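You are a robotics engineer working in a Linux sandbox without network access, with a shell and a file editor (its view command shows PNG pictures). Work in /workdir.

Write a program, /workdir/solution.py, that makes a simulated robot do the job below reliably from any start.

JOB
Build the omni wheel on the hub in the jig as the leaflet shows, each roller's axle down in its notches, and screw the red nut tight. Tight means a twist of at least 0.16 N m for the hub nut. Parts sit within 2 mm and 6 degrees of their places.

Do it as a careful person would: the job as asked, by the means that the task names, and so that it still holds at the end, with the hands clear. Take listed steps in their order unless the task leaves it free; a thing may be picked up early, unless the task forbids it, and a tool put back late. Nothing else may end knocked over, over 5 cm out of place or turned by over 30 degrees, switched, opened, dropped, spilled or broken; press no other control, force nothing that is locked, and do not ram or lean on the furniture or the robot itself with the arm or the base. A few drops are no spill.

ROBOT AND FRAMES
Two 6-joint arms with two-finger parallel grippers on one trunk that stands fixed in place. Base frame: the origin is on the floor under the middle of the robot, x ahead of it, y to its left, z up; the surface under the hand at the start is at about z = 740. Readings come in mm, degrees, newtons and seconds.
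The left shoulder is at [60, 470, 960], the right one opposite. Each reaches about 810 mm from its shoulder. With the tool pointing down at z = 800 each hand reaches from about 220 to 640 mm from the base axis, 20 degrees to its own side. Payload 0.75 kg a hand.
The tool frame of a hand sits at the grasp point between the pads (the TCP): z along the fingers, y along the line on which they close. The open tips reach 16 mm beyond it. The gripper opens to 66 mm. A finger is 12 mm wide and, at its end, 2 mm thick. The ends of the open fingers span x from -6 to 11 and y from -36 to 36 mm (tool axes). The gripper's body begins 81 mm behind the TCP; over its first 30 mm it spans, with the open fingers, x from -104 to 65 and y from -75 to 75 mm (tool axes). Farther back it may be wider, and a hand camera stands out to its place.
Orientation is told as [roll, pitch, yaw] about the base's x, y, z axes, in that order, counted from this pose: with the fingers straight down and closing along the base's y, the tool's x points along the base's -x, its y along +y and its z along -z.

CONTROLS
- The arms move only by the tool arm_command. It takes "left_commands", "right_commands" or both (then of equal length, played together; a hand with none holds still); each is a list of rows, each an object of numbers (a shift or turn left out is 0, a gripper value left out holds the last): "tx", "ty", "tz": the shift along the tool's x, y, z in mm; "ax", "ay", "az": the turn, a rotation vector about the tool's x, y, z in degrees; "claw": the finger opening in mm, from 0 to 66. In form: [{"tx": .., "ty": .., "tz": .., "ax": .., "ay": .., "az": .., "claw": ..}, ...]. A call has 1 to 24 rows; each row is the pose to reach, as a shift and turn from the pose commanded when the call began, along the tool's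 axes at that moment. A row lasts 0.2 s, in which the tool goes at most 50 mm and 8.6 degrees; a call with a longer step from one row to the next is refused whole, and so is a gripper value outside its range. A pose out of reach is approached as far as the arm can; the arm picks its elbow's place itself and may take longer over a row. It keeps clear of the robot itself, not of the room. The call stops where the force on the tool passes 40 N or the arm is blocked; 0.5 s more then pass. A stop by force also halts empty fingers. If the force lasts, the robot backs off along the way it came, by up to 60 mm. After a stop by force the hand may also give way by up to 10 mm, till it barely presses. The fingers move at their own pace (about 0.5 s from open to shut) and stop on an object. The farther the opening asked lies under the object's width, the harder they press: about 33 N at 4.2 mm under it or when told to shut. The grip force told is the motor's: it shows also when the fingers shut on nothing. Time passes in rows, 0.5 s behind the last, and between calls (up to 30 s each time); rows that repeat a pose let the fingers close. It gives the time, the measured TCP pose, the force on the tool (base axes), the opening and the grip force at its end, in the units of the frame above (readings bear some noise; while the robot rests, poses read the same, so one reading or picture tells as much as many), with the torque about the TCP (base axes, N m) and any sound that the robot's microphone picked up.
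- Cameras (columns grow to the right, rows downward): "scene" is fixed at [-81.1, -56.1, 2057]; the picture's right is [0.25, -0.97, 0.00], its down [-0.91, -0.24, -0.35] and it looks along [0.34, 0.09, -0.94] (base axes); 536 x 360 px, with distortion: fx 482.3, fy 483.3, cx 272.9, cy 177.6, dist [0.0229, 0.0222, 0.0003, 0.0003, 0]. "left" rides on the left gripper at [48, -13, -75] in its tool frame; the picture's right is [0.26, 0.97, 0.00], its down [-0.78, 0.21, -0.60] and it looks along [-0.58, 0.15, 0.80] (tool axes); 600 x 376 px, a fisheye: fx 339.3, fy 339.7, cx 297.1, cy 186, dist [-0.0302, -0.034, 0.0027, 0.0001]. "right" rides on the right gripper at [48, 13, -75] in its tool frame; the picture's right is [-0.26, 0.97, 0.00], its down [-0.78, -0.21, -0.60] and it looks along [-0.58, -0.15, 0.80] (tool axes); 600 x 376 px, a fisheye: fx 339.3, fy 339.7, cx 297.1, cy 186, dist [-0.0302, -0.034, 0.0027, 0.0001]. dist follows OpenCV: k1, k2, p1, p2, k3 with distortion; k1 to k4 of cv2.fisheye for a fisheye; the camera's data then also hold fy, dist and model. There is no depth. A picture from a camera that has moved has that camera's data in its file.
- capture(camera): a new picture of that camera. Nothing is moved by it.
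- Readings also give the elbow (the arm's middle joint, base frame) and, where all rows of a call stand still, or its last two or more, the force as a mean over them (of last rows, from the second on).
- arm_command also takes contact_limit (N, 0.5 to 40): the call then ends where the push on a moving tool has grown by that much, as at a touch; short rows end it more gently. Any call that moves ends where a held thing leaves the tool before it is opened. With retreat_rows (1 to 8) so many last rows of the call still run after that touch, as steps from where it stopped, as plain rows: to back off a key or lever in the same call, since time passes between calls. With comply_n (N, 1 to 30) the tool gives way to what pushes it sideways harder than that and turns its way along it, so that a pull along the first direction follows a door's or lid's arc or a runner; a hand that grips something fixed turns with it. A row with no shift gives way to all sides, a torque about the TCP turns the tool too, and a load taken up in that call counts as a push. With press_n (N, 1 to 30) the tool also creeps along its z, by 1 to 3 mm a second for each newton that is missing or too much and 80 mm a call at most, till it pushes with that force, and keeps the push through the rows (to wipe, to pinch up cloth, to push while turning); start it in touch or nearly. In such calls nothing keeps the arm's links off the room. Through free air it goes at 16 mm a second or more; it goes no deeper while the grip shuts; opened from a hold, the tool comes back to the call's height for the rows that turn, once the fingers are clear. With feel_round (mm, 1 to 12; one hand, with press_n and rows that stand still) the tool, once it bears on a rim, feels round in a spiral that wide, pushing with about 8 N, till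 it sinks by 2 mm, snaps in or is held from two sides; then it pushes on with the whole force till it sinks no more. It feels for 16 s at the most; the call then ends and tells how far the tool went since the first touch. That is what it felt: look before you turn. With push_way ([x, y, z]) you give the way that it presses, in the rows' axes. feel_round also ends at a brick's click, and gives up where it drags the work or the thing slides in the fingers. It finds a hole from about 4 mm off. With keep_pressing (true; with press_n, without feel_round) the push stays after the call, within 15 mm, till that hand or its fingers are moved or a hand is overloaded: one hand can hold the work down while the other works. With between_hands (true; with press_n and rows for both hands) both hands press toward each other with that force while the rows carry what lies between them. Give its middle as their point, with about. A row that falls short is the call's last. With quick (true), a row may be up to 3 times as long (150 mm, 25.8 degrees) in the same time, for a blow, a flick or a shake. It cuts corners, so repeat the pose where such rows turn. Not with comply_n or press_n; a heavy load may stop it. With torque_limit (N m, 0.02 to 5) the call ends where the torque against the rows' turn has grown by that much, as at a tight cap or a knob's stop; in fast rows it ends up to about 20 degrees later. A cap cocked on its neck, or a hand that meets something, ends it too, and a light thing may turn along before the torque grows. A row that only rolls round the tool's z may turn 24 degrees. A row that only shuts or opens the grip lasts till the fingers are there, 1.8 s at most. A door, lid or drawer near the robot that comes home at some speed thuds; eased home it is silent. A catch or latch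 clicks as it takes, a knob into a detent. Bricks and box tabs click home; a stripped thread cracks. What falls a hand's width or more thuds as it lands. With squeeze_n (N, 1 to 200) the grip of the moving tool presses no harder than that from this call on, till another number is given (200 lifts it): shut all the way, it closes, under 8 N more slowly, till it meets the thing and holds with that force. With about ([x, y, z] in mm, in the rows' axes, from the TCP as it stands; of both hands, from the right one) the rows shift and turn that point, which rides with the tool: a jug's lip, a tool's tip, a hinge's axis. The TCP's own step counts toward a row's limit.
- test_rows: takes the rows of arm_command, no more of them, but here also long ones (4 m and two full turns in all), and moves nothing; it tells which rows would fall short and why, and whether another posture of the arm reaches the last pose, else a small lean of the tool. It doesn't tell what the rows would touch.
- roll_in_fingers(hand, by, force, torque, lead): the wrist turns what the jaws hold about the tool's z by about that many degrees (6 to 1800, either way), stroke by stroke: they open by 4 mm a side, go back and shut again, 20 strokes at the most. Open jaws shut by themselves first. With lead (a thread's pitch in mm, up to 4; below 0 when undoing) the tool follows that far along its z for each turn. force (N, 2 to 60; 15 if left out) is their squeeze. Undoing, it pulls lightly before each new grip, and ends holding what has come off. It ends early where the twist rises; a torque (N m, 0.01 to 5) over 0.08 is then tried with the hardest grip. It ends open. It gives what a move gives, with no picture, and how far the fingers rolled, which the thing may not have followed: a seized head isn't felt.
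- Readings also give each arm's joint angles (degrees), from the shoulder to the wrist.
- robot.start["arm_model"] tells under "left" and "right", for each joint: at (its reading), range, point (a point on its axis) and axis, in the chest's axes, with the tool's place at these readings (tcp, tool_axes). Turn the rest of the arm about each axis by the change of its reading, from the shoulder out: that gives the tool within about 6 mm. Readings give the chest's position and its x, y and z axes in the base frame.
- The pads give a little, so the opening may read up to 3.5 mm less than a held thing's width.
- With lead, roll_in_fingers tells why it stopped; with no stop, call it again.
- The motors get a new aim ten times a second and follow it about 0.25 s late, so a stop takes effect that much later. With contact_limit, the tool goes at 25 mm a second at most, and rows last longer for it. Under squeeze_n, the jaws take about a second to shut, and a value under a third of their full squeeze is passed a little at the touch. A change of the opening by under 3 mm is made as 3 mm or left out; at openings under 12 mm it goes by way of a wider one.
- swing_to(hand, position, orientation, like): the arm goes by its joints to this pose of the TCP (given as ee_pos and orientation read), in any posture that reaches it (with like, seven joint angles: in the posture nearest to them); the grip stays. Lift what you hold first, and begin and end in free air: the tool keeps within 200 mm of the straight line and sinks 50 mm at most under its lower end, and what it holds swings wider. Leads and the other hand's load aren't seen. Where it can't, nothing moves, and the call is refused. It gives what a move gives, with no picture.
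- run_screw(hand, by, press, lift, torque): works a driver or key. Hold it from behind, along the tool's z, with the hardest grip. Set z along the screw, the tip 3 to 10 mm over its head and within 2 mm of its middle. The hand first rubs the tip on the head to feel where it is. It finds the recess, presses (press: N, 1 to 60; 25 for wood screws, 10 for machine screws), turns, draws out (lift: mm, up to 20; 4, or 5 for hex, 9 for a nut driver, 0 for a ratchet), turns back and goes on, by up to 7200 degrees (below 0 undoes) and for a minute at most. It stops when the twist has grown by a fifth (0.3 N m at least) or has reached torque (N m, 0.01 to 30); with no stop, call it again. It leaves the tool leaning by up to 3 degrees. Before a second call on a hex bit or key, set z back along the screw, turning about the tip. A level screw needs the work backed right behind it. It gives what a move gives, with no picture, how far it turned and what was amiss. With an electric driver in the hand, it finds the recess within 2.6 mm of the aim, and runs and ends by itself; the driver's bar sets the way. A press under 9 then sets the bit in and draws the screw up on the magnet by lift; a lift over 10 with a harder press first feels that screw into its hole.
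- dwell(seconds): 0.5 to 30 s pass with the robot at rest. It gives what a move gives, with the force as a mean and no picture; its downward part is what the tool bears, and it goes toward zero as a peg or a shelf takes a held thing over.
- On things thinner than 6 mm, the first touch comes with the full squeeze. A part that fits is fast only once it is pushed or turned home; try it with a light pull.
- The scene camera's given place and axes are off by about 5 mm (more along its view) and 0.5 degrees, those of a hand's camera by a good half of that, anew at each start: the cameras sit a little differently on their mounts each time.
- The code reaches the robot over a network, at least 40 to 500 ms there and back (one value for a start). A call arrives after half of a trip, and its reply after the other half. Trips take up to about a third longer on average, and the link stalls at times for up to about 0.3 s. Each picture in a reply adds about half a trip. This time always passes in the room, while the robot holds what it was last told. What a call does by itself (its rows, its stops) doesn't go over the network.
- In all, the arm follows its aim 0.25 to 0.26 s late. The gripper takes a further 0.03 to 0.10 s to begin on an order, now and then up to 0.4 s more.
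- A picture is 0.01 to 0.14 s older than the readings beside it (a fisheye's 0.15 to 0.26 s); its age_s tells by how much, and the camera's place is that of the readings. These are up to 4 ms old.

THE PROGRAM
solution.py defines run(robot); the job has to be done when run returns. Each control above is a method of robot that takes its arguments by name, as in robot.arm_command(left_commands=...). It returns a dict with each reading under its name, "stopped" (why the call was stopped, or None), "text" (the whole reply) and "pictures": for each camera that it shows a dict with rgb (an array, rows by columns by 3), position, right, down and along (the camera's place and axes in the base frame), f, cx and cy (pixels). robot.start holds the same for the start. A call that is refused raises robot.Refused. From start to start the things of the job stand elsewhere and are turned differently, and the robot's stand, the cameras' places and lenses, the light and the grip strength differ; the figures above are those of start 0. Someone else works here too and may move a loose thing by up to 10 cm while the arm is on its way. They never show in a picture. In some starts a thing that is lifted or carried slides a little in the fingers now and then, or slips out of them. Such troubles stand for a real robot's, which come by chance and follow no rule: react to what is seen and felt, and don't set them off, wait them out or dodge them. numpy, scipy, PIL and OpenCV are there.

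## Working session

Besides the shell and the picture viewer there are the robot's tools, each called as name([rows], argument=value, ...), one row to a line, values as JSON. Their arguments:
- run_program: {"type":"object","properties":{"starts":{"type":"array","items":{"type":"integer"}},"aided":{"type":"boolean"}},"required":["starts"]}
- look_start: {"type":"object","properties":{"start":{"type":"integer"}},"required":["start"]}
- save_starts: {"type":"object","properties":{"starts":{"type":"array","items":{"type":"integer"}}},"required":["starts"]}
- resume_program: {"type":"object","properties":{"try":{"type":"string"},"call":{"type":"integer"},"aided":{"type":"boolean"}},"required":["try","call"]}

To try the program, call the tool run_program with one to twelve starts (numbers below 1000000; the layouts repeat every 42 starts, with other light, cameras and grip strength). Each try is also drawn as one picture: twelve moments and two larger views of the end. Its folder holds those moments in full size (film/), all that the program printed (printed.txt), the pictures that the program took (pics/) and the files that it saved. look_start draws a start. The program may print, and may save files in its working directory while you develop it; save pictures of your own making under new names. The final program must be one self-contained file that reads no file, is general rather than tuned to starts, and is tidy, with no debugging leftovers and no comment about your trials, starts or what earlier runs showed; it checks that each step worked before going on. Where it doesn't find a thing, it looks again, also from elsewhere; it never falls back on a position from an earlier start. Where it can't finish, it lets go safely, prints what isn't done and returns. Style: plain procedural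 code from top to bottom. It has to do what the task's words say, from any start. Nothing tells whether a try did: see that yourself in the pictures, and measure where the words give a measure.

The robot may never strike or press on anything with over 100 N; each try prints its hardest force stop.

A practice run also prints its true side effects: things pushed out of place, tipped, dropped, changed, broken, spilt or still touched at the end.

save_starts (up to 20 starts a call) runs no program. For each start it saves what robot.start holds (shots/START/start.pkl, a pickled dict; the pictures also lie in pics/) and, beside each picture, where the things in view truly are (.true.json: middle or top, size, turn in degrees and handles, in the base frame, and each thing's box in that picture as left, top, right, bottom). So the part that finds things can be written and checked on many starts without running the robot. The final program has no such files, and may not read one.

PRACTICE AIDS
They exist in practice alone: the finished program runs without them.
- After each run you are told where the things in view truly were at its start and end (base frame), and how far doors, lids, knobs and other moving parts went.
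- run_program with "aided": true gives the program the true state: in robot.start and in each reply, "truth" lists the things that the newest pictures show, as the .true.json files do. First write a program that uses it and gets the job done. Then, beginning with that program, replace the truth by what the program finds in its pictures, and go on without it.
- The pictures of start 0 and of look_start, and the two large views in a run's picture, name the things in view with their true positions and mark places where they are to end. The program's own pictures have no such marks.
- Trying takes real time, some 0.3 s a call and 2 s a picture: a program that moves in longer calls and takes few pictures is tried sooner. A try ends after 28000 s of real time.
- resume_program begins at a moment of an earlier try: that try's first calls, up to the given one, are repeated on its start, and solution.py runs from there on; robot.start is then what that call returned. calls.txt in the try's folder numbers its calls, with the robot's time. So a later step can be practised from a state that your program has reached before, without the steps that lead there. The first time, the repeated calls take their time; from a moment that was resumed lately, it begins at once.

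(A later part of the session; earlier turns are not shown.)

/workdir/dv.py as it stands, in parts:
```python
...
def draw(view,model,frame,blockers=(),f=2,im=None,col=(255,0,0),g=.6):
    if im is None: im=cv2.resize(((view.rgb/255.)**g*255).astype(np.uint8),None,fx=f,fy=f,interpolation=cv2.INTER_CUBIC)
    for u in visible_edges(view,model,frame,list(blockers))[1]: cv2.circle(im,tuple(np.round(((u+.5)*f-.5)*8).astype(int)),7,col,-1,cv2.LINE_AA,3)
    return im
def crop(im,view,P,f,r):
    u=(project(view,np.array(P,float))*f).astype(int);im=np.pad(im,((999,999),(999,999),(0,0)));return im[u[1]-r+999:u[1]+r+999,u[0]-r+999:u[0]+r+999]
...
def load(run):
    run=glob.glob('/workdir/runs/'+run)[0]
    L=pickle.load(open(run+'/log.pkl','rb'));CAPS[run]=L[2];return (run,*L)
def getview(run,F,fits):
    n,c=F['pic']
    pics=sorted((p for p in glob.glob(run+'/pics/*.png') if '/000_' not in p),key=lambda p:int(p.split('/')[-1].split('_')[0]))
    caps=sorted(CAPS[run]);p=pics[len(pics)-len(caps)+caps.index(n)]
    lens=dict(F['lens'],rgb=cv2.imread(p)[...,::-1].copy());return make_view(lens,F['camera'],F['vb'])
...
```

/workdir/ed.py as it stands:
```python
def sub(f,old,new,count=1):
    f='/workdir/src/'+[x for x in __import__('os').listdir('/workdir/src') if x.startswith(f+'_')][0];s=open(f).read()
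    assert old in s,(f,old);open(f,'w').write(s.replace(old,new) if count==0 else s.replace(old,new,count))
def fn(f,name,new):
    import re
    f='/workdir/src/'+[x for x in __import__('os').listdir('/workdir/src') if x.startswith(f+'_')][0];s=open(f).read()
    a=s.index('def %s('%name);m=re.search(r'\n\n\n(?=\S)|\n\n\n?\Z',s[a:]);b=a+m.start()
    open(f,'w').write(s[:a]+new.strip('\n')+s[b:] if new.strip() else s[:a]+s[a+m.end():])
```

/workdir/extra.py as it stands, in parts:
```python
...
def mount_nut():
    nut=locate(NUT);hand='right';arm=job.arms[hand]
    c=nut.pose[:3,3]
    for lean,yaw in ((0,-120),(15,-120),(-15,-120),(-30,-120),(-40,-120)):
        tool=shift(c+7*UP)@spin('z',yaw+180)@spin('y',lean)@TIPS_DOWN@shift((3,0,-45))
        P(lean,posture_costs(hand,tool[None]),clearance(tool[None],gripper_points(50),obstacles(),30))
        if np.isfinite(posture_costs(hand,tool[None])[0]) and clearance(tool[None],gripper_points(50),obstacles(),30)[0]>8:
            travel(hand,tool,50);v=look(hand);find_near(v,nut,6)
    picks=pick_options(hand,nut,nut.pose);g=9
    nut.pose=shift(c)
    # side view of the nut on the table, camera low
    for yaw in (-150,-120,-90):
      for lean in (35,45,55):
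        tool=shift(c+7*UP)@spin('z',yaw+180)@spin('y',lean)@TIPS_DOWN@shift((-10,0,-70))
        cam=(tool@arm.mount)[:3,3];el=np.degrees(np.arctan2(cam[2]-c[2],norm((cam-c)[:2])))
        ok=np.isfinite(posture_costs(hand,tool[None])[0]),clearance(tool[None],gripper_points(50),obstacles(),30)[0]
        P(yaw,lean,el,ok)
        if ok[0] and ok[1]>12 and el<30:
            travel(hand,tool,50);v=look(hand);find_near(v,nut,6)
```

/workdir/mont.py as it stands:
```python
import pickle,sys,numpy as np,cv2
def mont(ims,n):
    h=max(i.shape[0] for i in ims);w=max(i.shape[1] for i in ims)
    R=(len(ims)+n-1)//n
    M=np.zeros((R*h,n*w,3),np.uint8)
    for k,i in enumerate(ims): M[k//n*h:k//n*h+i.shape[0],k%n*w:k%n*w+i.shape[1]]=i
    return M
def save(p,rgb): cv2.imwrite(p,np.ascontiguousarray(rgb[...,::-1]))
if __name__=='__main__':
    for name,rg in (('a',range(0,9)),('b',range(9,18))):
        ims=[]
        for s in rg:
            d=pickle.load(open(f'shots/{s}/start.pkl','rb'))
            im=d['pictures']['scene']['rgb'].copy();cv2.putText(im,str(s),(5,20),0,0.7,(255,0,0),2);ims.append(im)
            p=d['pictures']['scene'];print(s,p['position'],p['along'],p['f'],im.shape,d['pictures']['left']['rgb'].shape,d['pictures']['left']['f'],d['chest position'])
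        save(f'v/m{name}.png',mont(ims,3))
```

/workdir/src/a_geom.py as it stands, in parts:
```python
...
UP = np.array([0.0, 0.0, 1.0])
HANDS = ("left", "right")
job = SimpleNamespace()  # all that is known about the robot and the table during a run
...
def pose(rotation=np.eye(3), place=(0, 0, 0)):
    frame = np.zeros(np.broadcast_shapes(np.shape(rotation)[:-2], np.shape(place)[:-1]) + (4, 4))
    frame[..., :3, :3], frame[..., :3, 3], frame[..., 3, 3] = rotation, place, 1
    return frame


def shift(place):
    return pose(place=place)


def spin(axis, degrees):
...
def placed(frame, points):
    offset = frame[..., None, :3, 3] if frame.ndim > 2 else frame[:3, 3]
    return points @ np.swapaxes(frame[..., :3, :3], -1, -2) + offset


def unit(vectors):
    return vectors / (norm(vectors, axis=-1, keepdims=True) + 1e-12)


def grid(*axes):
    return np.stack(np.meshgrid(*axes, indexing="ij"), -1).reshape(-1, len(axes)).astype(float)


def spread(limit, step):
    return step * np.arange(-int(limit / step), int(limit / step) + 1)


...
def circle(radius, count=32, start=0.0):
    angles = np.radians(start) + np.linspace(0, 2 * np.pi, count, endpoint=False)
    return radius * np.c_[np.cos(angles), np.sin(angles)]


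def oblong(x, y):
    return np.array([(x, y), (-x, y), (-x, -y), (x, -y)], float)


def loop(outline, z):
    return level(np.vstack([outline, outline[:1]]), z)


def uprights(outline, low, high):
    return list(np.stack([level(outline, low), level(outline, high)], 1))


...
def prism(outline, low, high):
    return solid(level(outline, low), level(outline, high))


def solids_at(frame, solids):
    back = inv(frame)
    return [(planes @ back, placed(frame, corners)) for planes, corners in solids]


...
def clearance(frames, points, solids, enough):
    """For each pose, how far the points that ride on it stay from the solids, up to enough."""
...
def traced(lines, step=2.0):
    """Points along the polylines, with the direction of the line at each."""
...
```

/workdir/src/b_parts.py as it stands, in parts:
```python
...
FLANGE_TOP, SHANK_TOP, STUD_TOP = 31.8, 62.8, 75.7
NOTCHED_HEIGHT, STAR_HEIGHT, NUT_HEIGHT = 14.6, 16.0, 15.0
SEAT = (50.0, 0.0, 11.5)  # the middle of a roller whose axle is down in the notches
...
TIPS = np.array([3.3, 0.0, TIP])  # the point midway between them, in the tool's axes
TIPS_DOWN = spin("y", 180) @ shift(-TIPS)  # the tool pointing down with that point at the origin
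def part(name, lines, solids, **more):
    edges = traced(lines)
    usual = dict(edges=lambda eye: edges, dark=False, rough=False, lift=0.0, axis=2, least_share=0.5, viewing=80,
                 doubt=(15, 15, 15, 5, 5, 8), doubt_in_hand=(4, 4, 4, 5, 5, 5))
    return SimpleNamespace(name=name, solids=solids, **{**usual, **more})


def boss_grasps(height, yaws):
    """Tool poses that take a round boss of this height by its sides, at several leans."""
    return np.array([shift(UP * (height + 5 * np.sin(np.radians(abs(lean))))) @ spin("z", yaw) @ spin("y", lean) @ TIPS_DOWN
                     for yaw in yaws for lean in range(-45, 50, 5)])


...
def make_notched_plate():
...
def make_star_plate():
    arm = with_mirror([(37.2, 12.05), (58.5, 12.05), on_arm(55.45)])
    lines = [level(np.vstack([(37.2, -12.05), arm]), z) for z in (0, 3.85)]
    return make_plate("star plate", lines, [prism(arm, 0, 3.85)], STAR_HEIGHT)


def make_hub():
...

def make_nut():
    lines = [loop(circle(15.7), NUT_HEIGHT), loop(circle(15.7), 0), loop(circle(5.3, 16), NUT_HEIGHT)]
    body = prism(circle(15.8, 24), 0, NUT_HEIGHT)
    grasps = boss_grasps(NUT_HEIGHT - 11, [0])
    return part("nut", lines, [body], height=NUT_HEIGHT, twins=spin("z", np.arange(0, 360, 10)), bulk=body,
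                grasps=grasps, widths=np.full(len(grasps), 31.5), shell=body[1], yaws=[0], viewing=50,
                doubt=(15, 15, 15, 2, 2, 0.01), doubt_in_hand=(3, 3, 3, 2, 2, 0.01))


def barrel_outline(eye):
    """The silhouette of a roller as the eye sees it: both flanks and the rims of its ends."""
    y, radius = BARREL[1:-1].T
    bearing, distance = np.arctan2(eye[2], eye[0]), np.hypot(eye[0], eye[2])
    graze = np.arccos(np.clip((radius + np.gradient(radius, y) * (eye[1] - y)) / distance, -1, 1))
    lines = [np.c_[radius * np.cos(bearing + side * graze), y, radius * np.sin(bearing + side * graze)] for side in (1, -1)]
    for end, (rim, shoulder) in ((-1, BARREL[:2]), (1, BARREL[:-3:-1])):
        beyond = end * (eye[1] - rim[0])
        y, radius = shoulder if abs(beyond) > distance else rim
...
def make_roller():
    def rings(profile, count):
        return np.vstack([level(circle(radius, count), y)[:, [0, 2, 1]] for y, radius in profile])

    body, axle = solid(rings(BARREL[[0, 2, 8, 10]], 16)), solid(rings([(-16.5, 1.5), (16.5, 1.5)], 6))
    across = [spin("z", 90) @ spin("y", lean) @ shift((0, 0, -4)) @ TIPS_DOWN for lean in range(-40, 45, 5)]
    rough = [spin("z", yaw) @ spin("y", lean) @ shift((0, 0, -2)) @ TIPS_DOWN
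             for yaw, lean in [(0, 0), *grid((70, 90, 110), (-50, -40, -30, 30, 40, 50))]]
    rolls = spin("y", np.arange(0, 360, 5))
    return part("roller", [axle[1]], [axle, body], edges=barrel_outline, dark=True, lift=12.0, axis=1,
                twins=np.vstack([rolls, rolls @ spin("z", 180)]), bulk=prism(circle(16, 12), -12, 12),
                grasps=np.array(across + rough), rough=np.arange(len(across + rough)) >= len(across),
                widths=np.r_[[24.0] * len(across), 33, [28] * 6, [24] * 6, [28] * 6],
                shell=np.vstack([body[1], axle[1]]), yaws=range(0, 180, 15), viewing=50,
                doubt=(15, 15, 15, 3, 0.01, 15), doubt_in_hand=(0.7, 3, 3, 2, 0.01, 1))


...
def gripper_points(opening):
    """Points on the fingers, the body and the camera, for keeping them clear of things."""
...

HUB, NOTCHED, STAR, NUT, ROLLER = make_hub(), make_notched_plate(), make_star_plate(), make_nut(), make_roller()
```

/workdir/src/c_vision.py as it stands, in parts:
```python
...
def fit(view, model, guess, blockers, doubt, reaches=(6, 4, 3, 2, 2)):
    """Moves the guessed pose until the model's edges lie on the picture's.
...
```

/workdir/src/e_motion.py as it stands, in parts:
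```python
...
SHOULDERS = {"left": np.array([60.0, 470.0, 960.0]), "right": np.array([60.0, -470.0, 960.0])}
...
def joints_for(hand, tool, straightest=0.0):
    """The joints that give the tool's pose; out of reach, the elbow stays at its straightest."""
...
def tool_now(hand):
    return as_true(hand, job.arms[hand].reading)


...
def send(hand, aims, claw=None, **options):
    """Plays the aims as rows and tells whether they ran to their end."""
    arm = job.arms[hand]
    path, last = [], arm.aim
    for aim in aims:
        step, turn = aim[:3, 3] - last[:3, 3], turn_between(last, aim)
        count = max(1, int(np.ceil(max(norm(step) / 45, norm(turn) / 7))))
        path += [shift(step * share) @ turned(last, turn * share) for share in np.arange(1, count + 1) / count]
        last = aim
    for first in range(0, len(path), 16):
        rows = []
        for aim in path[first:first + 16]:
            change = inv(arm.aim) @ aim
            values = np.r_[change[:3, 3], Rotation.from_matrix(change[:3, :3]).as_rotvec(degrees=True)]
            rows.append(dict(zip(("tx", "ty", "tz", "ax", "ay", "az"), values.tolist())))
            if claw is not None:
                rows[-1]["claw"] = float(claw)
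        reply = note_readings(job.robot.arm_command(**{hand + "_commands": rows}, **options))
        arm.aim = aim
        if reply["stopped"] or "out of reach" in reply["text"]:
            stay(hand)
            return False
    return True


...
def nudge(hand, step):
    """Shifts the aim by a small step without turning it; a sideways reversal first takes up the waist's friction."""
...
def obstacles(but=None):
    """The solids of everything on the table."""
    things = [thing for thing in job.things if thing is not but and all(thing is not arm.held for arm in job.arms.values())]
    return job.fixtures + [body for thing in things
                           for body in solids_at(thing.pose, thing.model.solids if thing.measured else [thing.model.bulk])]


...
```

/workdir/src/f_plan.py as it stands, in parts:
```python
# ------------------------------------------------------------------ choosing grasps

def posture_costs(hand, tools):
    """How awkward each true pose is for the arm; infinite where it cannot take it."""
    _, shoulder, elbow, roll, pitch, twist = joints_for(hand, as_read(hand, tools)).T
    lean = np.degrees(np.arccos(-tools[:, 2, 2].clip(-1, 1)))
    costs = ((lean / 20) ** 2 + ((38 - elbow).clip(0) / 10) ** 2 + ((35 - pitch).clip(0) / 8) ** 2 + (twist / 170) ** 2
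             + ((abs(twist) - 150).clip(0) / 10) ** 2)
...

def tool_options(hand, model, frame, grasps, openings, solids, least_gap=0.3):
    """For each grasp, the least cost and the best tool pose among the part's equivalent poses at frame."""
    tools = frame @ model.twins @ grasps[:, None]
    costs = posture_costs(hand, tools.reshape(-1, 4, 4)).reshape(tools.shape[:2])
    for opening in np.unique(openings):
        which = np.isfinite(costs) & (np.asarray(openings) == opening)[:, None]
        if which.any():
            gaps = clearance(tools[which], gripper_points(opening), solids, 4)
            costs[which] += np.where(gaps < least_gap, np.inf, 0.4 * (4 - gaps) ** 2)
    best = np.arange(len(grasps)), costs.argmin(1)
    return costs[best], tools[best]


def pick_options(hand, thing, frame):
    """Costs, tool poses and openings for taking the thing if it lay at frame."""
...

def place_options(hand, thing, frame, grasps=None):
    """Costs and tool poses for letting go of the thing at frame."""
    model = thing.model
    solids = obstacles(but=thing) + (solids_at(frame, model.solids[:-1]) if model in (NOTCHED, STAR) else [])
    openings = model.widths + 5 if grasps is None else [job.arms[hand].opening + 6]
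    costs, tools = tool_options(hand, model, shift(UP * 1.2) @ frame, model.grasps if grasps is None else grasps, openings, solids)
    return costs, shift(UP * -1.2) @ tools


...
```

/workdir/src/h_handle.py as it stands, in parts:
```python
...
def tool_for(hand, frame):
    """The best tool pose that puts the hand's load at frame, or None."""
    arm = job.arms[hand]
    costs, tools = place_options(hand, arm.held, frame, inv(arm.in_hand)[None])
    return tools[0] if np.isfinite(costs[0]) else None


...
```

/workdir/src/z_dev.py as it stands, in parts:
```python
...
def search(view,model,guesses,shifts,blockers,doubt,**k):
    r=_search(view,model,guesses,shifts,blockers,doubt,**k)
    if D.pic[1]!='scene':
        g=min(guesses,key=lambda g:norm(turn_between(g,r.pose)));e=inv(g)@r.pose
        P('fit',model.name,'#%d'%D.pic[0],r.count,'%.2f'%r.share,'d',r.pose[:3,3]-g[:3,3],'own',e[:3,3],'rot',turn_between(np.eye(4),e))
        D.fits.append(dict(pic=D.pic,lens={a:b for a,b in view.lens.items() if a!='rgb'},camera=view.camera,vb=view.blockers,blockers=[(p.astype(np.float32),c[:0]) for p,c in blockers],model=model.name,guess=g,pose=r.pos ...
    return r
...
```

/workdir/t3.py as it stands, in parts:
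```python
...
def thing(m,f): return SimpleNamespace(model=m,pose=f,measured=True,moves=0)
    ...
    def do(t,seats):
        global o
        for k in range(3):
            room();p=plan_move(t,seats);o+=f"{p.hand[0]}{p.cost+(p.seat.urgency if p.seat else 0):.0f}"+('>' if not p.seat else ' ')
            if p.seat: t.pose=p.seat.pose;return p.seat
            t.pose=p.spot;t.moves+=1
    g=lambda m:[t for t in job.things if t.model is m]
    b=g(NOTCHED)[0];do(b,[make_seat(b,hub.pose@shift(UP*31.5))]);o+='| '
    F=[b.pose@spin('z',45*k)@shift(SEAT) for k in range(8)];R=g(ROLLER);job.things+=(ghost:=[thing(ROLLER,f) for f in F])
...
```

```bash
cd /workdir && cat > e15.py <<'E'
from dv import *
V=[]
for r,ks in (('016*',(558,565,567,576,579,581,583,585,591)),('017*',(558,560,562,564))):
    run,fits,_,_=load(r)
    for k in ks:
        F=[F for F in fits if F['pic'][0]==k and F['model']=='nut'][-1];V.append((getview(run,F,fits),F,k))
def model(R,z0,h,R2=None):
    L=[loop(circle(R),15),loop(circle(R2 or R),z0),loop(circle(h,16),15)]
    m=SimpleNamespace(solids=[prism(circle(R,32),z0,15)],dark=False)
    e=traced(L,1.2);m.edges=lambda eye:e;return m
G={};inh=None
for v,F,k in V:
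    g=pose(np.eye(3),F['guess'][:3,3])
    if 576<k<600: g=v.camera@inh
    r=search(v,model(15.8,5.5,5.4),[g],grid(spread(8,1),spread(8,1),spread(8,4)),F['blockers'],(15,15,15,8,8,.01));G[id(F)]=r.pose
    if k==576: inh=inv(v.camera)@r.pose
    print(k,round(r.share,2),r.count,r.pose[:3,3],Rotation.align_vectors([r.pose[:3,2]],[UP])[0].as_rotvec(degrees=True),(inv(v.camera)@r.pose)[:3,3])
for z0 in (4.5,5,5.5,6,6.5,7):
    print(z0,[(h,float(round(np.mean([fit(v,model(15.8,z0,h),G[id(F)],F['blockers'],(15,15,15,8,8,.01)).share for v,F,k in V]),3))) for h in (5.1,5.3,5.5,5.7)])
ims=[]
for v,F,k in V[:12]:
    m=model(15.8,5.5,5.4);ims.append(crop(draw(v,m,G[id(F)],F['blockers'],3,None,col=(0,255,0)),v,G[id(F)][:3,3]+10*UP,3,190).copy())
save('v/a.png',mont(ims,4))
E
python3 e15.py
```

```text
558 0.77 132 [283.09 -61.05 739.23] [-1.23  0.26  0.  ] [ -2.12 -44.84 140.18]
565 0.89 150 [285.08 -61.46 741.35] [ 0.49 -2.03  0.  ] [ -4.3  -47.77 146.26]
567 0.83 141 [284.54 -61.63 740.37] [-0.79 -1.19  0.  ] [ -0.6  -41.04 125.98]
576 0.74 115 [285.29 -58.99 756.55] [-0.01 -1.38  0.  ] [ -2.77 -20.32 107.15]
579 0.78 121 [437.22  30.26 832.77] [-7.87 -1.05  0.  ] [ -2.78 -20.16 107.09]
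581 0.77 119 [435.89  31.29 817.74] [-9.09 -3.17  0.  ] [ -3.   -20.12 106.88]
583 0.81 127 [436.19  28.26 821.67] [-11.92  -1.84   0.  ] [ -2.76 -20.06 106.87]
585 0.76 120 [436.7   27.94 828.24] [-14.6   -0.73   0.  ] [ -2.72 -20.1  107.01]
591 0.81 125 [437.66  26.21 820.06] [-19.8  -1.8   0. ] [ -2.85 -20.26 107.17]
558 0.85 146 [282.67 -61.07 739.51] [-0.79  1.69  0.  ] [ -2.19 -44.7  139.67]
560 0.85 146 [282.32 -60.72 742.48] [-0.6  -0.89  0.  ] [ -1.96 -42.3  142.18]
562 0.99 145 [280.93 -59.51 743.09] [-1.76 -1.51  0.  ] [  0.13 -39.3  141.41]
564 0.83 145 [285.24 -62.93 741.7 ] [-1.32  0.15  0.  ] [ -5.5  -48.2  139.11]
4.5 [(5.1, 0.747), (5.3, 0.773), (5.5, 0.776), (5.7, 0.746)]
5 [(5.1, 0.759), (5.3, 0.796), (5.5, 0.798), (5.7, 0.734)]
5.5 [(5.1, 0.772), (5.3, 0.806), (5.5, 0.811), (5.7, 0.741)]
6 [(5.1, 0.771), (5.3, 0.812), (5.5, 0.814), (5.7, 0.744)]
6.5 [(5.1, 0.771), (5.3, 0.807), (5.5, 0.803), (5.7, 0.724)]
7 [(5.1, 0.75), (5.3, 0.798), (5.5, 0.778), (5.7, 0.691)]
```

View /workdir/v/a.png

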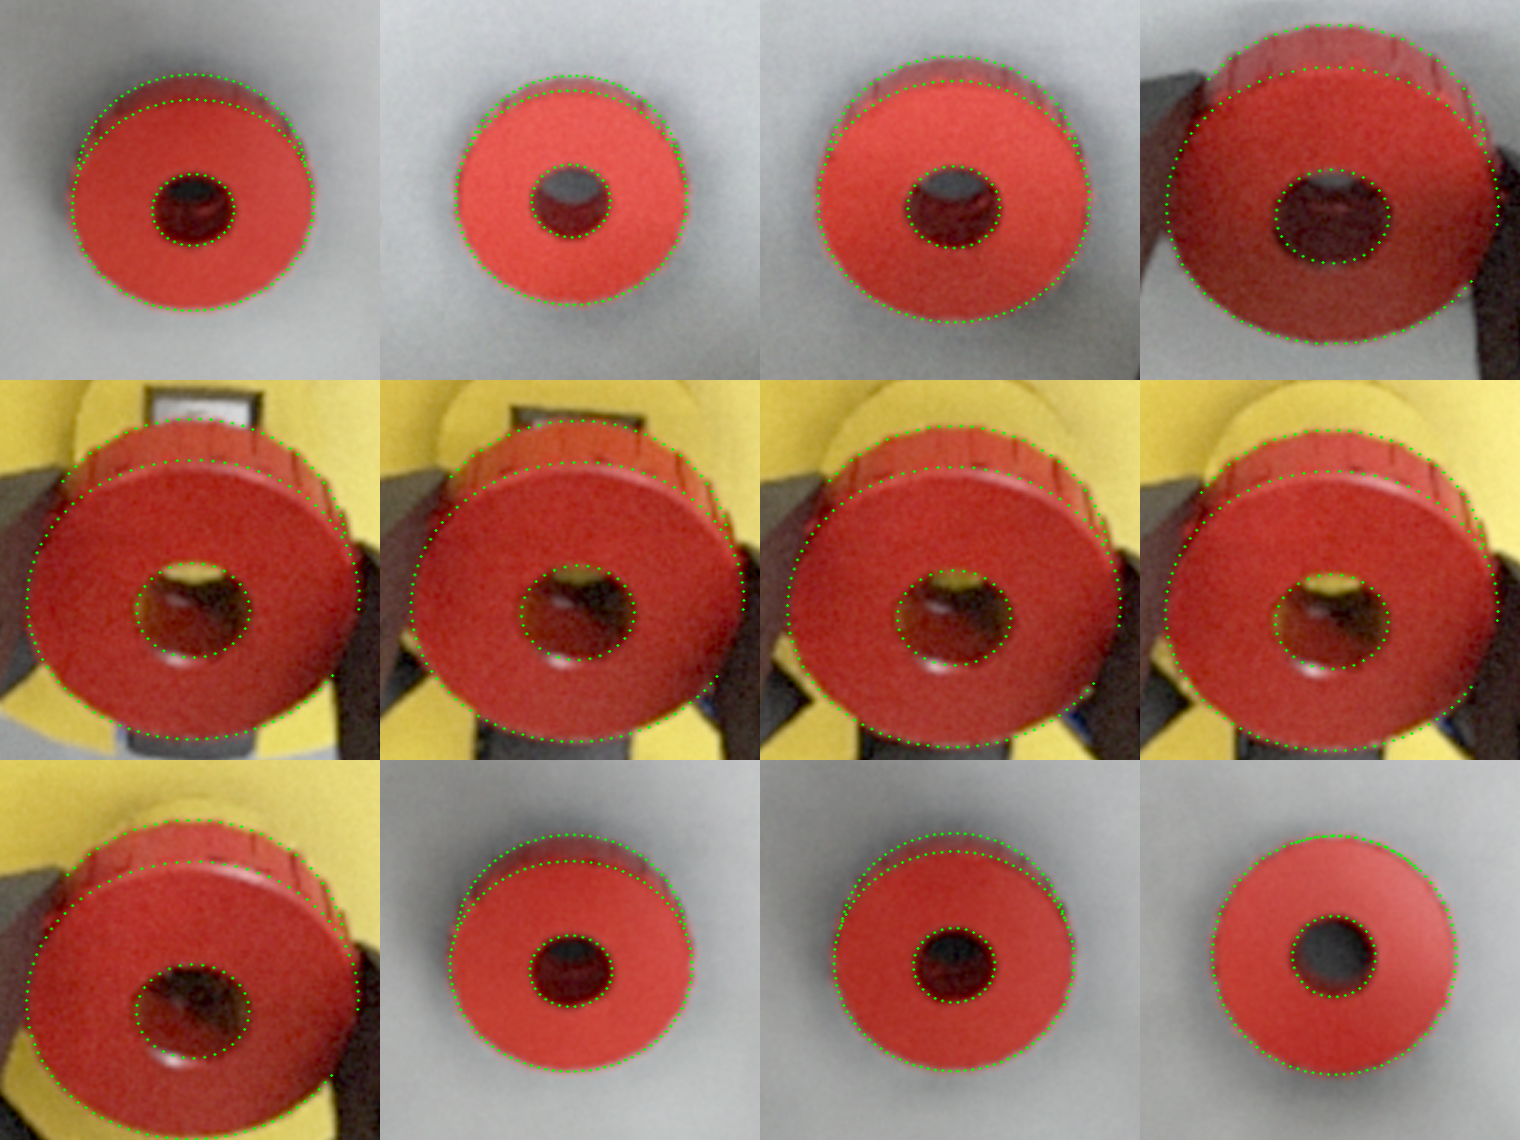

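```bash
cd /workdir && cp -r src src_015 && cat e14.py | head -60
```

```text
from dv import *
import re
HT=part('top',[loop(oblong(8.05,8.05),60.2),loop(oblong(6.1,6.1),SHANK_TOP),loop(circle(4.05,16),STUD_TOP),*uprights(oblong(8.05,8.05),46,60.2)],HUB.solids)
for run in sys.argv[1:]:
    run,fits,_,_=load(run);ks=[int(l.split()[0]) for l in open(run+'/log.txt') if 'check_roller' in l]
    for k in ks:
        Fs=[F for F in fits if F['pic'][0]==k];Pl,R=Fs[0],Fs[-1];v=getview(run,Pl,fits)
        pl=Pl['pose'];a=np.round(np.degrees(np.arctan2(*placed(inv(pl),R['pose'][:3,3])[1::-1]))/45)*45;seat=pl@spin('z',a)@shift(SEAT)
        r=search(v,ROLLER,[seat],grid(spread(4,1),[0],spread(6,2))@seat[:3,:3].T,solids_at(pl,NOTCHED.solids)+solids_at(pl@shift(UP*-31.8),HUB.solids),(2,.02,3,.1,.01,.5),tries=2,blur=1.2)
        e=inv(seat)@r.pose
        h=search(v,HT,[pl@shift(UP*-FLANGE_TOP)],grid([0],[0],spread(10,1)),solids_at(pl,NOTCHED.solids),(.02,.02,5,.01,.01,.5),tries=1,blur=1.2)
        d=pl[:3,3]-v.camera[:3,3]
        print(k,'pl %.2f'%Pl['share'],'roller',r.count,'%.2f'%r.share,e[:3,3],'  hub',h.count,'%.2f'%h.share,(inv(h.pose)@pl)[:3,3],'ang %.0f'%np.degrees(np.arctan2(norm(d[:2]),-d[2]-35)))
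```

```bash
cd /workdir && python3 - <<'E'
from ed import *
fn('b','make_nut','''
def make_nut():
    """A knurled disc on a narrow collar."""
    lines = [loop(circle(15.8, 64), NUT_HEIGHT), loop(circle(15.8, 64), 5.7), loop(circle(5.4, 32), NUT_HEIGHT)]
    bulk = prism(circle(16, 24), 0, NUT_HEIGHT)
    grasps = boss_grasps(4.0, [0])
    return part("nut", lines, [prism(circle(15.8, 32), 5.7, NUT_HEIGHT)], twins=spin("z", np.arange(0, 360, 10)), bulk=bulk,
                grasps=grasps, widths=np.full(len(grasps), 32.0), shell=bulk[1], yaws=[0], viewing=50, least_share=0.55,
                doubt=(15, 15, 15, 3, 3, 0.01), doubt_in_hand=(3, 3, 3, 3, 3, 0.01))


def make_hub_top():
    """What shows of the hub above a plate."""
    shank = oblong(8.05, 8.05)
    lines = [loop(shank, 60.2), *uprights(shank, 46, 60.2), loop(oblong(6.1, 6.1), SHANK_TOP), loop(circle(4.05, 16), STUD_TOP)]
    return part("hub top", lines, make_hub().solids)
''')
sub('b','HUB, NOTCHED, STAR, NUT, ROLLER = make_hub(), make_notched_plate(), make_star_plate(), make_nut(), make_roller()',
'HUB, HUB_TOP, NOTCHED, STAR = make_hub(), make_hub_top(), make_notched_plate(), make_star_plate()\nNUT, ROLLER = make_nut(), make_roller()')
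fn('e','glide','''
def lead_point(hand):
    """Where the origin of the hand's load is; with no load, the point between the finger tips."""
    arm = job.arms[hand]
    return placed(tool_now(hand), arm.in_hand[:3, 3] if arm.held else TIPS)


def glide(hand, goal, way, until, stride=3.5, steer=0.6, push=6, watch=None):
    """Steps the lead point along the way toward its goal, until it is that far short of it.

    Each step corrects the drift across the way, toward and away from the shoulder only gently, as
    the elbow jumps when it reverses. A point that is held up is pushed with some newtons and then
    relieved. watch is called after each step. The result is how far short it ended.
    """
    arm = job.arms[hand]
    outward = unit((goal - SHOULDERS[hand]) * (1, 1, 0))
    lag, free = 0.0, min(arm.force[2], 5)
    for _ in range(30):
        here = lead_point(hand)
        short = (goal - here) @ way
        if short < until + 0.8 or lag > 3 + push or lag > 3 and arm.force[2] > free + push:
            break
        step = min(stride, short - until)
        across = steer * (goal - here - short * way)
        across -= (across @ outward - np.clip(across @ outward, -0.3 * step, 0.3 * step)) * outward
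        if not nudge(hand, step * way + across):
            lag = 0.0
            break
        lag = max(0.0, lag + step + (here - lead_point(hand)) @ way)
        if watch:
            watch(hand)
    if lag > 6 or lag > 3 and arm.force[2] > free + 3:
        nudge(hand, -lag * way)
    return float((goal - lead_point(hand)) @ way)
''')
sub('e','''        arm.aim = aim
        if reply["stopped"]''','''        arm.aim, arm.stopped = aim, reply["stopped"] or ""
        if reply["stopped"]''')
# planner
fn('f','tool_options','''
def solids_around(thing, frame):
    """What the fingers have to keep clear of while they hold the thing at frame; for a plate, all of it but its boss."""
    return obstacles(but=thing) + (solids_at(frame, thing.model.solids[:-1]) if thing.model in (NOTCHED, STAR) else [])


def grasp_options(hand, thing, frame, grasps=None):
    """For each grasp of the thing at frame: its cost, the best of the equivalent tool poses, and how wide to open."""
    model, solids = thing.model, solids_around(thing, frame)
    grasps, widths = (model.grasps, model.widths) if grasps is None else (grasps, np.array([job.arms[hand].opening + 1]))
    tools = frame @ model.twins @ grasps[:, None]
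    posture = posture_costs(hand, tools.reshape(-1, 4, 4)).reshape(tools.shape[:2])
    gaps = np.zeros(posture.shape + (len(SPARES),))
    for width in np.unique(widths):
        which = np.isfinite(posture) & (widths == width)[:, None]
        gaps[which] = clearance(tools[which], gripper_points(width), solids, 4)[:, None]
        which &= gaps[..., 0] > 0.3
        for index, spare in enumerate(SPARES):
            gaps[which, index] = clearance(tools[which], gripper_points(width + spare), solids, 4).clip(None, gaps[which, index])
    costs = posture[..., None] + np.where(gaps > 0.3, 0.4 * (4 - gaps) ** 2, np.inf) + SPARE_COSTS
    twin, spare = np.divmod(costs.reshape(len(grasps), -1).argmin(1), len(SPARES))
    each = np.arange(len(grasps))
    return costs[each, twin, spare], tools[each, twin], widths + SPARES[spare]
''')
fn('f','pick_options','')
fn('f','place_options','''
def place_options(hand, thing, frame, grasps=None):
    """Costs and tool poses for letting go of the thing just over frame."""
    costs, tools, _ = grasp_options(hand, thing, shift(UP * 1.8) @ frame, grasps)
    return costs, shift(UP * -1.8) @ tools
''')
sub('f','pick_options(','grasp_options(',0)
sub('f','''choosing grasps

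''','''choosing grasps

SPARES = np.array([18.0, 12.0, 6.0])  # how much wider than a part the fingers may open,
SPARE_COSTS = np.array([0.0, 0.7, 3.0])  # and what each choice costs


''')
fn('f','make_seat','''
def stroke_options(hand, seat, grasps):
    """For each grasp of the nut at the seat, the cost and the tool poses of its best clockwise stroke."""
    tools = seat @ spin("z", -STROKE_STEP * np.arange(720 // STROKE_STEP)) @ grasps[:, None]
    costs = posture_costs(hand, tools.reshape(-1, 4, 4))
    costs[clearance(tools.reshape(-1, 4, 4), gripper_points(50), job.fixtures, 15) < 12] = np.inf
    worths, strokes = [], []
    for poses, ease in zip(tools, 1 - costs.reshape(tools.shape[:2]) / 8):
        runs = [run[1:] for run in np.split(np.arange(len(ease)), np.flatnonzero(ease < 0.2))]
        best = max(runs, key=lambda run: ease[run[1:]].sum())
        worths.append(STROKE_STEP * ease[best[1:]].sum())
        strokes.append(poses[best])
    return np.where(np.array(worths) > 20, 300 / np.maximum(worths, 1), np.inf), strokes


def make_seat(thing, frame):
    """A place on the wheel with each hand's options for it; the harder it is, the more urgent."""
    if thing.model is NUT:
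        options = {hand: stroke_options(hand, frame, NUT.grasps) for hand in HANDS}
    else:
        options = {hand: place_options(hand, thing, frame) for hand in HANDS}
    for costs, _ in options.values():
        costs[thing.model.rough] = np.inf
    least = min(costs.min() for costs, _ in options.values())
    return SimpleNamespace(pose=frame, options=options, urgency=1.2 * least if np.isfinite(least) else 0.0)
''')
sub('f','# and what each choice costs\n','# and what each choice costs\nSTROKE_STEP = 6  # degrees between the poses of a stroke that turns the nut\n')
E
grep -n "def clearance" -A14 src/a_geom.py | head -3
sed -i 's/hub.pose@shift(UP\*31.5)/hub.pose@shift(UP*31.8)/; s/46\.1/46.4/; s/62\.1/62.4/' t3.py
for s in 0 6 9 13 27 17; do python3 t3.py $s & done; wait; nproc
```

```text
120:def clearance(frames, points, solids, enough):
121-    """For each pose, how far the points that ride on it stay from the solids, up to enough."""
122-    cloud = placed(frames, points).reshape(-1, 3)
0 hub 440,30: r4 | l0 l7 r0 l0 l0 l0 l1 l6 | r2 l1    pockets 1/0 4/1 1/5 0/inf 0/inf 0/2 0/0 0/0 8s
17 hub 490,-20: r4 | r0 r0 l1 linf l1 r2 l3 l5>r9 | r2 l6    pockets 13/0 inf/1 inf/6 2/inf 0/7 1/1 1/0 2/0 23s
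13 hub 540,80: r7>l3 | l9 r9>l0 l3 l0 l0 l1 l4 linf | r6>l1 l4    pockets 3/4 inf/inf 8/inf 1/inf 0/inf 0/inf 0/4 0/3 26s
6 hub 490,130: l3 | l5>l1 l0 l0 l0 l2 l0 linf l0 | r5>l0 l1    pockets 0/4 1/inf 0/inf 0/inf 0/inf 0/inf 0/5 0/3 27s
27 hub 540,30: l7 | l0 l1 l1 linf l4 l12>r2 l6>r8 linf | r7 l6    pockets 8/2 inf/5 inf/inf 2/inf 1/inf 0/5 0/2 1/2 30s
9 hub 490,-20: r4 | r0 l24>r0 l4>r0 l1 r2 l21>l1 l3 l5>r9 | r2 r4    pockets 13/0 inf/1 inf/6 2/inf 0/7 1/1 1/0 2/0 33s
2
```

```bash
cd /workdir && cat > t5.py <<'E'
from dv import *
import json
def thing(m,f): return SimpleNamespace(model=m,pose=f,measured=True,moves=0)
hx,hy,yaw,k,hand=float(sys.argv[1]),float(sys.argv[2]),float(sys.argv[3]),int(sys.argv[4]),sys.argv[5]
depth=float(sys.argv[6]);rise=float(sys.argv[7]);spare=float(sys.argv[8])
job.arms={h:SimpleNamespace(turn=np.eye(3),offset=np.zeros(3),held=None,parked=False) for h in HANDS}
hub=thing(HUB,shift((hx,hy,740))@spin('z',yaw));pl=thing(NOTCHED,hub.pose@shift(UP*31.8));job.things=[hub,pl];job.fixtures=[]
job.things+=[thing(ROLLER,pl.pose@spin('z',45*j)@shift(SEAT)) for j in range(8) if j!=k and len(sys.argv)>9]
seat=pl.pose@spin('z',45*k)@shift(SEAT)@shift(UP*rise);print(seat[:3,3])
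for flip in (0,180):
  print('flip',flip,' rows: roll(inward+) cols lean');leans=range(-60,65,10);print('    ',''.join('%10d'%l for l in leans))
  for roll in (0,5,10,15,20,25,30):
    T=np.array([seat@spin('y',-roll)@spin('z',flip)@spin('z',90)@spin('y',l)@shift((0,0,-depth))@TIPS_DOWN for l in leans])
    J=joints_for(hand,T);g=np.minimum(clearance(T,gripper_points(24),obstacles(),6),clearance(T,gripper_points(24+spare),obstacles(),6))
    print('%4d'%roll,''.join('  %3.0f/%4.1f'%(j[2],x) if j[2]>1 else '     -    ' for j,x in zip(J,g)))
E
python3 t5.py 540 30 0 0 left 4 1.8 6;python3 t5.py 540 30 0 7 left 4 1.8 6 ;python3 t5.py 540 30 0 7 right 4 1.8 6; python3 t5.py 540 80 0 7 left 4 1.8 6
```

```text
[590.   30.  785.1]
flip 0  rows: roll(inward+) cols lean
            -60       -50       -40       -30       -20       -10         0        10        20        30        40        50        60
   0      -         -         -         -         -         -         -         -         -         -         -       17/-2.1   24/-1.7
   5      -         -         -         -         -         -         -         -         -         -       18/-1.0   27/-2.1   30/-2.5
  10      -         -         -         -         -         -         -         -         -       18/ 0.0   29/-2.0   34/-2.1   35/-4.3
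  15      -         -         -         -         -         -         -         -       13/ 0.1   29/-1.0   37/-2.0   40/-2.1   40/-4.8
  20      -         -         -         -         -         -         -         -       27/-1.0   38/-1.6   43/-2.0   45/-3.7   44/-4.2
  25      -         -         -         -         -         -         -       20/-2.7   36/-2.1   44/-1.6   48/-2.0   49/-3.6   47/-3.6
  30      -         -         -         -         -         -         -       30/-2.9   42/-3.6   49/-1.8   53/-3.4   53/-3.8   50/-3.0
flip 180  rows: roll(inward+) cols lean
            -60       -50       -40       -30       -20       -10         0        10        20        30        40        50        60
   0    23/-1.5   15/-1.0     -         -         -         -         -         -         -         -         -         -         -    
   5    30/-1.5   26/-1.0   16/ 0.1     -         -         -         -         -         -         -         -         -         -    
  10    36/-1.7   34/-1.0   28/-0.8   14/ 0.7     -         -         -         -         -         -         -         -         -    
  15    40/-3.6   40/-1.5   36/-0.9   28/-0.6    4/-0.1     -         -         -         -         -         -         -         -    
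  20    44/-3.9   45/-1.5   42/-1.5   36/-1.0   24/-0.9     -         -         -         -         -         -         -         -    
  25    48/-3.4   49/-2.2   48/-1.6   43/-2.2   34/-2.0   15/-0.8     -         -         -         -         -         -         -    
  30    51/-4.0   53/-2.1   52/-1.8   48/-3.1   41/-3.6   27/-3.6     -         -         -         -         -         -         -    
[575.36  -5.36 785.1 ]
flip 0  rows: roll(inward+) cols lean
            -60       -50       -40       -30       -20       -10         0        10        20        30        40        50        60
   0      -         -         -         -         -         -         -         -         -         -         -         -         -    
   5      -         -         -         -         -         -         -         -         -         -         -         -         -    
  10      -         -         -         -         -         -         -         -         -         -         -         -         -    
  15      -         -         -         -         -         -         -         -         -         -         -         -         -    
  20      -         -         -         -         -         -         -         -         -         -         -         -         -    
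  25      -         -         -         -         -         -         -         -         -         -         -         -         -    
  30      -         -         -         -       13/-3.6   20/-3.6   21/-3.6   15/-2.9     -         -         -         -         -    
flip 180  rows: roll(inward+) cols lean
            -60       -50       -40       -30       -20       -10         0        10        20        30        40        50        60
   0      -         -         -         -         -         -         -         -         -         -         -         -         -    
   5      -         -         -         -         -         -         -         -         -         -         -         -         -    
  10      -         -         -         -         -         -         -         -         -         -         -         -         -    
  15      -         -         -         -         -         -         -         -         -         -         -         -         -    
  20      -         -         -         -         -         -         -         -         -         -         -         -         -    
  25      -         -         -         -         -         -         -         -         -         -         -         -         -    
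  30      -         -         -         -         -       17/-3.6   21/-3.6   20/-2.9   10/-3.6     -         -         -         -    
[575.36  -5.36 785.1 ]
flip 0  rows: roll(inward+) cols lean
            -60       -50       -40       -30       -20       -10         0        10        20        30        40        50        60
   0    63/-1.5   56/-1.0   44/ 1.2   25/ 2.5     -         -         -         -         -         -         -         -         -    
   5    63/-1.5   56/-1.0   45/ 0.1   26/ 1.9     -         -         -         -         -         -         -         -         -    
  10    63/-1.7   56/-1.0   45/-0.8   26/ 0.7     -         -         -         -         -         -         -         -         -    
  15    63/-3.6   56/-1.5   45/-0.9   26/-0.6     -         -         -         -         -         -         -         -         -    
  20    63/-3.9   56/-1.5   45/-1.5   26/-1.0     -         -         -         -         -         -         -         -         -    
  25    63/-3.4   56/-2.2   44/-1.6   25/-2.3     -         -         -         -         -         -         -         -         -    
  30    62/-4.0   55/-2.1   44/-1.8   24/-3.1     -         -         -         -         -         -         -         -         -    
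flip 180  rows: roll(inward+) cols lean
            -60       -50       -40       -30       -20       -10         0        10        20        30        40        50        60
   0      -         -         -         -         -         -         -         -         -       30/ 1.7   47/ 0.2   57/-2.1   64/-1.7
   5      -         -         -         -         -         -         -         -         -       30/ 1.1   47/-1.0   57/-2.1   64/-2.5
  10      -         -         -         -         -         -         -         -         -       30/ 0.0   47/-2.0   58/-2.1   64/-4.3
  15      -         -         -         -         -         -         -         -         -       30/-1.0   47/-2.0   58/-2.1   64/-4.8
  20      -         -         -         -         -         -         -         -         -       30/-1.6   47/-2.0   57/-3.7   64/-4.2
  25      -         -         -         -         -         -         -         -         -       29/-1.6   47/-2.0   57/-3.6   64/-3.6
  30      -         -         -         -         -         -         -         -         -       28/-1.8   46/-3.4   57/-3.8   63/-3.0
[575.36  44.64 785.1 ]
flip 0  rows: roll(inward+) cols lean
            -60       -50       -40       -30       -20       -10         0        10        20        30        40        50        60
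   0      -         -         -         -         -         -         -         -         -         -         -         -         -    
   5      -         -         -         -         -         -         -         -         -         -         -         -         -    
  10      -         -         -         -         -         -         -         -         -         -         -         -         -    
  15      -         -         -         -         -         -         -         -         -         -         -         -         -    
  20      -         -         -       11/-1.0   20/-0.9   22/-0.7   19/-0.2   10/-0.6     -         -         -         -         -    
  25      -         -       15/-1.6   27/-2.3   33/-2.0   35/-0.8   34/-0.9   29/-2.8   18/-2.0     -         -         -         -    
  30      -         -       28/-1.8   37/-3.1   42/-3.6   44/-3.6   43/-3.6   39/-2.9   31/-3.6   16/-1.8     -         -         -    
flip 180  rows: roll(inward+) cols lean
            -60       -50       -40       -30       -20       -10         0        10        20        30        40        50        60
   0      -         -         -         -         -         -         -         -         -         -         -         -         -    
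   5      -         -         -         -         -         -         -         -         -         -         -         -         -    
  10      -         -         -         -         -         -         -         -         -         -         -         -         -    
  15      -         -         -         -         -         -         -         -         -         -         -         -         -    
  20      -         -         -         -         -       13/-0.7   20/-0.2   22/-0.6   19/-1.0    7/-1.6     -         -         -    
  25      -         -         -         -       21/-2.0   30/-0.8   34/-0.9   35/-2.8   32/-2.0   26/-1.6   11/-2.0     -         -    
  30      -         -         -       20/-3.1   33/-3.6   40/-3.6   43/-3.6   44/-2.9   41/-3.6   36/-1.8   25/-3.4     -         -    
```

```bash
cd /workdir && python3 - <<'E'
from ed import *
sub('b','''across = [spin("z", 90) @ spin("y", lean) @ shift((0, 0, -4)) @ TIPS_DOWN for lean in range(-40, 45, 5)]''',
'''across = [spin("z", 90) @ spin("y", lean) @ shift((-lean / 25, 0, -4)) @ TIPS_DOWN for lean in range(-50, 55, 5)]''')
sub('f','shift(UP * 1.8) @ frame','shift(UP * 3) @ frame');sub('f','shift(UP * -1.8)','shift(UP * -3)')
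E
python3 - <<'E'
s=open('/workdir/t3.py').read()
s=s.replace("""('>' if not p.seat else ' ')""","""('>' if not p.seat else ' ')+(' [%s y%.0f d%s] '%(t.pose[:3,3].round(),np.degrees(np.arctan2(t.pose[1,0],t.pose[0,0])),[round(norm((t.pose[:3,3]-SHOULDERS[h])[:2])) for h in HANDS]) if p.cost>14 else '')""")
open('/workdir/t3.py','w').write(s)
E
(python3 t3.py 6 9 13 16 & python3 t3.py 17 27 1 29; wait)
```

```text
17 hub 490,-20: r4 | r0 r0 l1 linf  [[567.  -5. 752.] y157 d[695, 688]] l1 r2 l2 l6>r6 | r2 l6    pockets 7/0 inf/1 7/4 1/inf 0/4 1/1 1/0 2/0 9s
6 hub 490,130: l3 | l5>l0 l0 l1 l0 l2 l0 linf  [[601.  35. 752.] y3 d[694, 740]] l0 | r5>l0 l1    pockets 0/4 0/10 0/inf 0/inf 0/inf 0/inf 0/5 0/3 10s
27 hub 540,30: r7 | l1 l1 l1 linf  [[662.  76. 752.] y-14 d[719, 813]] l13 l13 l4 r5 | r5 l7    pockets 10/1 inf/3 10/inf 2/inf 1/inf 1/3 1/1 2/1 7s
9 hub 490,-20: r3 | r0 linf  [[636.  30. 752.] y-84 d[725, 763]] l4>r0 l1 r1 l23> [[621.   3. 752.] y24 d[730, 734]] l1 l4 r11 | r1 r3    pockets 13/0 inf/0 8/2 2/10 1/3 1/1 1/0 2/0 11s
1 hub 490,-20: r3 | l1 l4 l1 r0 r0 l2 l7 l5>r1 | r1 r3    pockets 8/0 inf/0 5/2 1/9 0/2 0/0 0/0 1/0 6s
29 hub 490,80: l7 | l3 l0 l0 r3 l0 l1 l1 | r7 l4    pockets 0/2 3/3 1/inf 0/inf 0/inf 0/4 0/2 0/1 2s
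13 hub 540,80: r8>l3 | l0 r7>l0 l2 l0 l1 l5 l3 linf  [[644.  54. 752.] y166 d[717, 785]] | r9 l3    pockets 2/3 9/5 3/inf 1/inf 0/inf 0/7 0/3 0/2 7s
16 hub 490,-70: r2 | r0 linf  [[609.  -4. 752.] y-26 d[725, 720]] r5 l2 l1 r0 r0 l5 | r0 l4>r1    pockets inf/0 inf/0 inf/1 3/4 1/1 1/0 2/0 3/0 5s
```

```bash
cd /workdir && python3 - <<'E'
from ed import *
sub('b','''    rough = [spin("z", yaw) @ spin("y", lean) @ shift((0, 0, -2)) @ TIPS_DOWN
             for yaw, lean in [(0, 0), *grid((70, 90, 110), (-50, -40, -30, 30, 40, 50))]]
''','''    slants = np.vstack([(0, 0), grid((45, 70, 110, 135), (-55, -45, -35, -25, 25, 35, 45, 55))])
    rough = [spin("z", yaw) @ spin("y", lean) @ shift((0, 0, -2)) @ TIPS_DOWN for yaw, lean in slants]
''')
sub('b','''widths=np.r_[[24.0] * len(across), 33, [28] * 6, [24] * 6, [28] * 6],''','''widths=np.r_[[24.0] * len(across), 33, [28.5] * (len(rough) - 1)],''')
E
(python3 t3.py 6 9 13 16 & python3 t3.py 17 27 1 29; wait)
```

```text
17 hub 490,-20: r4 | r0 r0 l1 linf  [[567.  -5. 752.] y157 d[695, 688]] l1 r2 l2 l6>r6 | r2 l6    pockets 7/0 inf/1 7/4 1/inf 0/4 1/1 1/0 2/0 10s
6 hub 490,130: l3 | l5>l0 l0 l1 l0 l2 l0 l11>l0 l0 | r5>l0 l1    pockets 0/4 0/10 0/inf 0/inf 0/inf 0/inf 0/5 0/3 14s
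27 hub 540,30: r7 | l1 l1 l1 l13>r1 l13 l13 l5>r2 r5 | r5 l7    pockets 10/1 inf/3 10/inf 2/inf 1/inf 1/3 1/1 2/1 14s
9 hub 490,-20: r3 | r0 linf  [[636.  30. 752.] y-84 d[725, 763]] l4>r0 l1 r1 linf  [[621.   3. 752.] y24 d[730, 734]] l2 l5 | r1 r3    pockets 13/0 inf/0 8/2 2/10 1/3 1/1 1/0 2/0 13s
1 hub 490,-20: r3 | l1 l4 l1 r0 r0 l2 l7 l5>r1 | r1 r3    pockets 8/0 inf/0 5/2 1/9 0/2 0/0 0/0 1/0 7s
29 hub 490,80: l7 | l3 l0 l0 r3 l0 l1 l1 | r7 l4    pockets 0/2 3/3 1/inf 0/inf 0/inf 0/4 0/2 0/1 2s
13 hub 540,80: r8>l3 | l0 r7>l0 l2 l0 l1 l5 l3 linf  [[644.  54. 752.] y166 d[717, 785]] | r9 l3    pockets 2/3 9/5 3/inf 1/inf 0/inf 0/7 0/3 0/2 11s
16 hub 490,-70: r2 | r0 l17> [[609.  -4. 752.] y-26 d[725, 720]] r0 r5 l2 l1 r0 r0 l5 | r0 l4>r1    pockets inf/0 inf/0 inf/1 3/4 1/1 1/0 2/0 3/0 7s
```

```bash
cd /workdir && cat > t6.py <<'E'
from dv import *
import json
def thing(m,f): return SimpleNamespace(model=m,pose=f,measured=True,moves=0)
def setup(s):
    T={}
    for c in ('scene','left','right'):
        for t in json.load(open(f'shots/{s}/pics/000_{c}.true.json'))['things']: T[(t['name'],tuple(t['centre']))]=t
    job.arms={h:SimpleNamespace(turn=np.eye(3),offset=np.zeros(3),held=None,parked=False) for h in HANDS}
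    job.things=[];job.fixtures=[prism(oblong(900,900),540,740)]
    for (n,c),t in T.items():
        m={'wheel hub':HUB,'notched plate':NOTCHED,'star plate':STAR,'hub nut':NUT,'rubber roller':ROLLER}.get(n)
        if m: job.things.append(thing(m,shift((c[0],c[1],c[2] if m is ROLLER else 740))@spin('z',t['yaw'])))
        if n=='parts board': job.fixtures+=solids_at(shift((c[0],c[1],740))@spin('z',t['yaw']),[prism(oblong(65,130),-20,9)])
g=lambda m:[t for t in job.things if t.model is m]
if __name__=='__main__':
  for s in map(int,sys.argv[1:]):
    setup(s);hub=g(HUB)[0];pl=g(NOTCHED)[0];R=g(ROLLER);keep=list(job.things);out=[]
    for r in R:
        row=[]
        for mode in range(3):
            job.things=list(keep);old=pl.pose
            if mode>=1: pl.pose=hub.pose@shift(UP*31.8)
            if mode==2: job.things=[t for t in keep if t.model is not ROLLER or t is r]
            row.append(min(grasp_options(h,r,r.pose)[0].min() for h in HANDS));pl.pose=old
        if max(row)>9: out.append(f"{r.pose[:2,3]} hub+{(r.pose-hub.pose)[:2,3]} d{min(norm((r.pose[:3,3]-SHOULDERS[h])[:2]) for h in HANDS):.0f} start/plate/alone {np.round(row)}")
    print(s,len(R),*out,sep='\n   ' if out else ' ')
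E
(python3 t6.py $(seq 0 15) > v/o1 & python3 t6.py $(seq 16 31) > v/o2; wait); cat v/o1 v/o2 | tr '\n' '~' | sed 's/~\([0-9]\)/; \1/g' | tr '~' '\n'
```

```text
0 8; 1 8; 2 8; 3 8; 4 8; 5 8; 6 8; 7 8; 8 8; 9
   8
   [636.  30.] hub+[146.  50.] d725 start/plate/alone [inf inf  8.]
   [621.   3.] hub+[131.  23.] d730 start/plate/alone [inf inf 17.]; 10 8; 11 8; 12 8; 13
   8
   [644.  54.] hub+[104. -26.] d717 start/plate/alone [ 9. inf inf]; 14 8; 15 8; 16
   8
   [609.  -4.] hub+[119.  66.] d720 start/plate/alone [ 6. 12. 12.]; 17
   8
   [567.  -5.] hub+[77. 15.] d688 start/plate/alone [ 3. inf inf]; 18 8; 19 8; 20 8; 21 8; 22 8; 23 8; 24 8; 25 8; 26 8; 27 8; 28 8; 29 7; 30 8; 31 8
```

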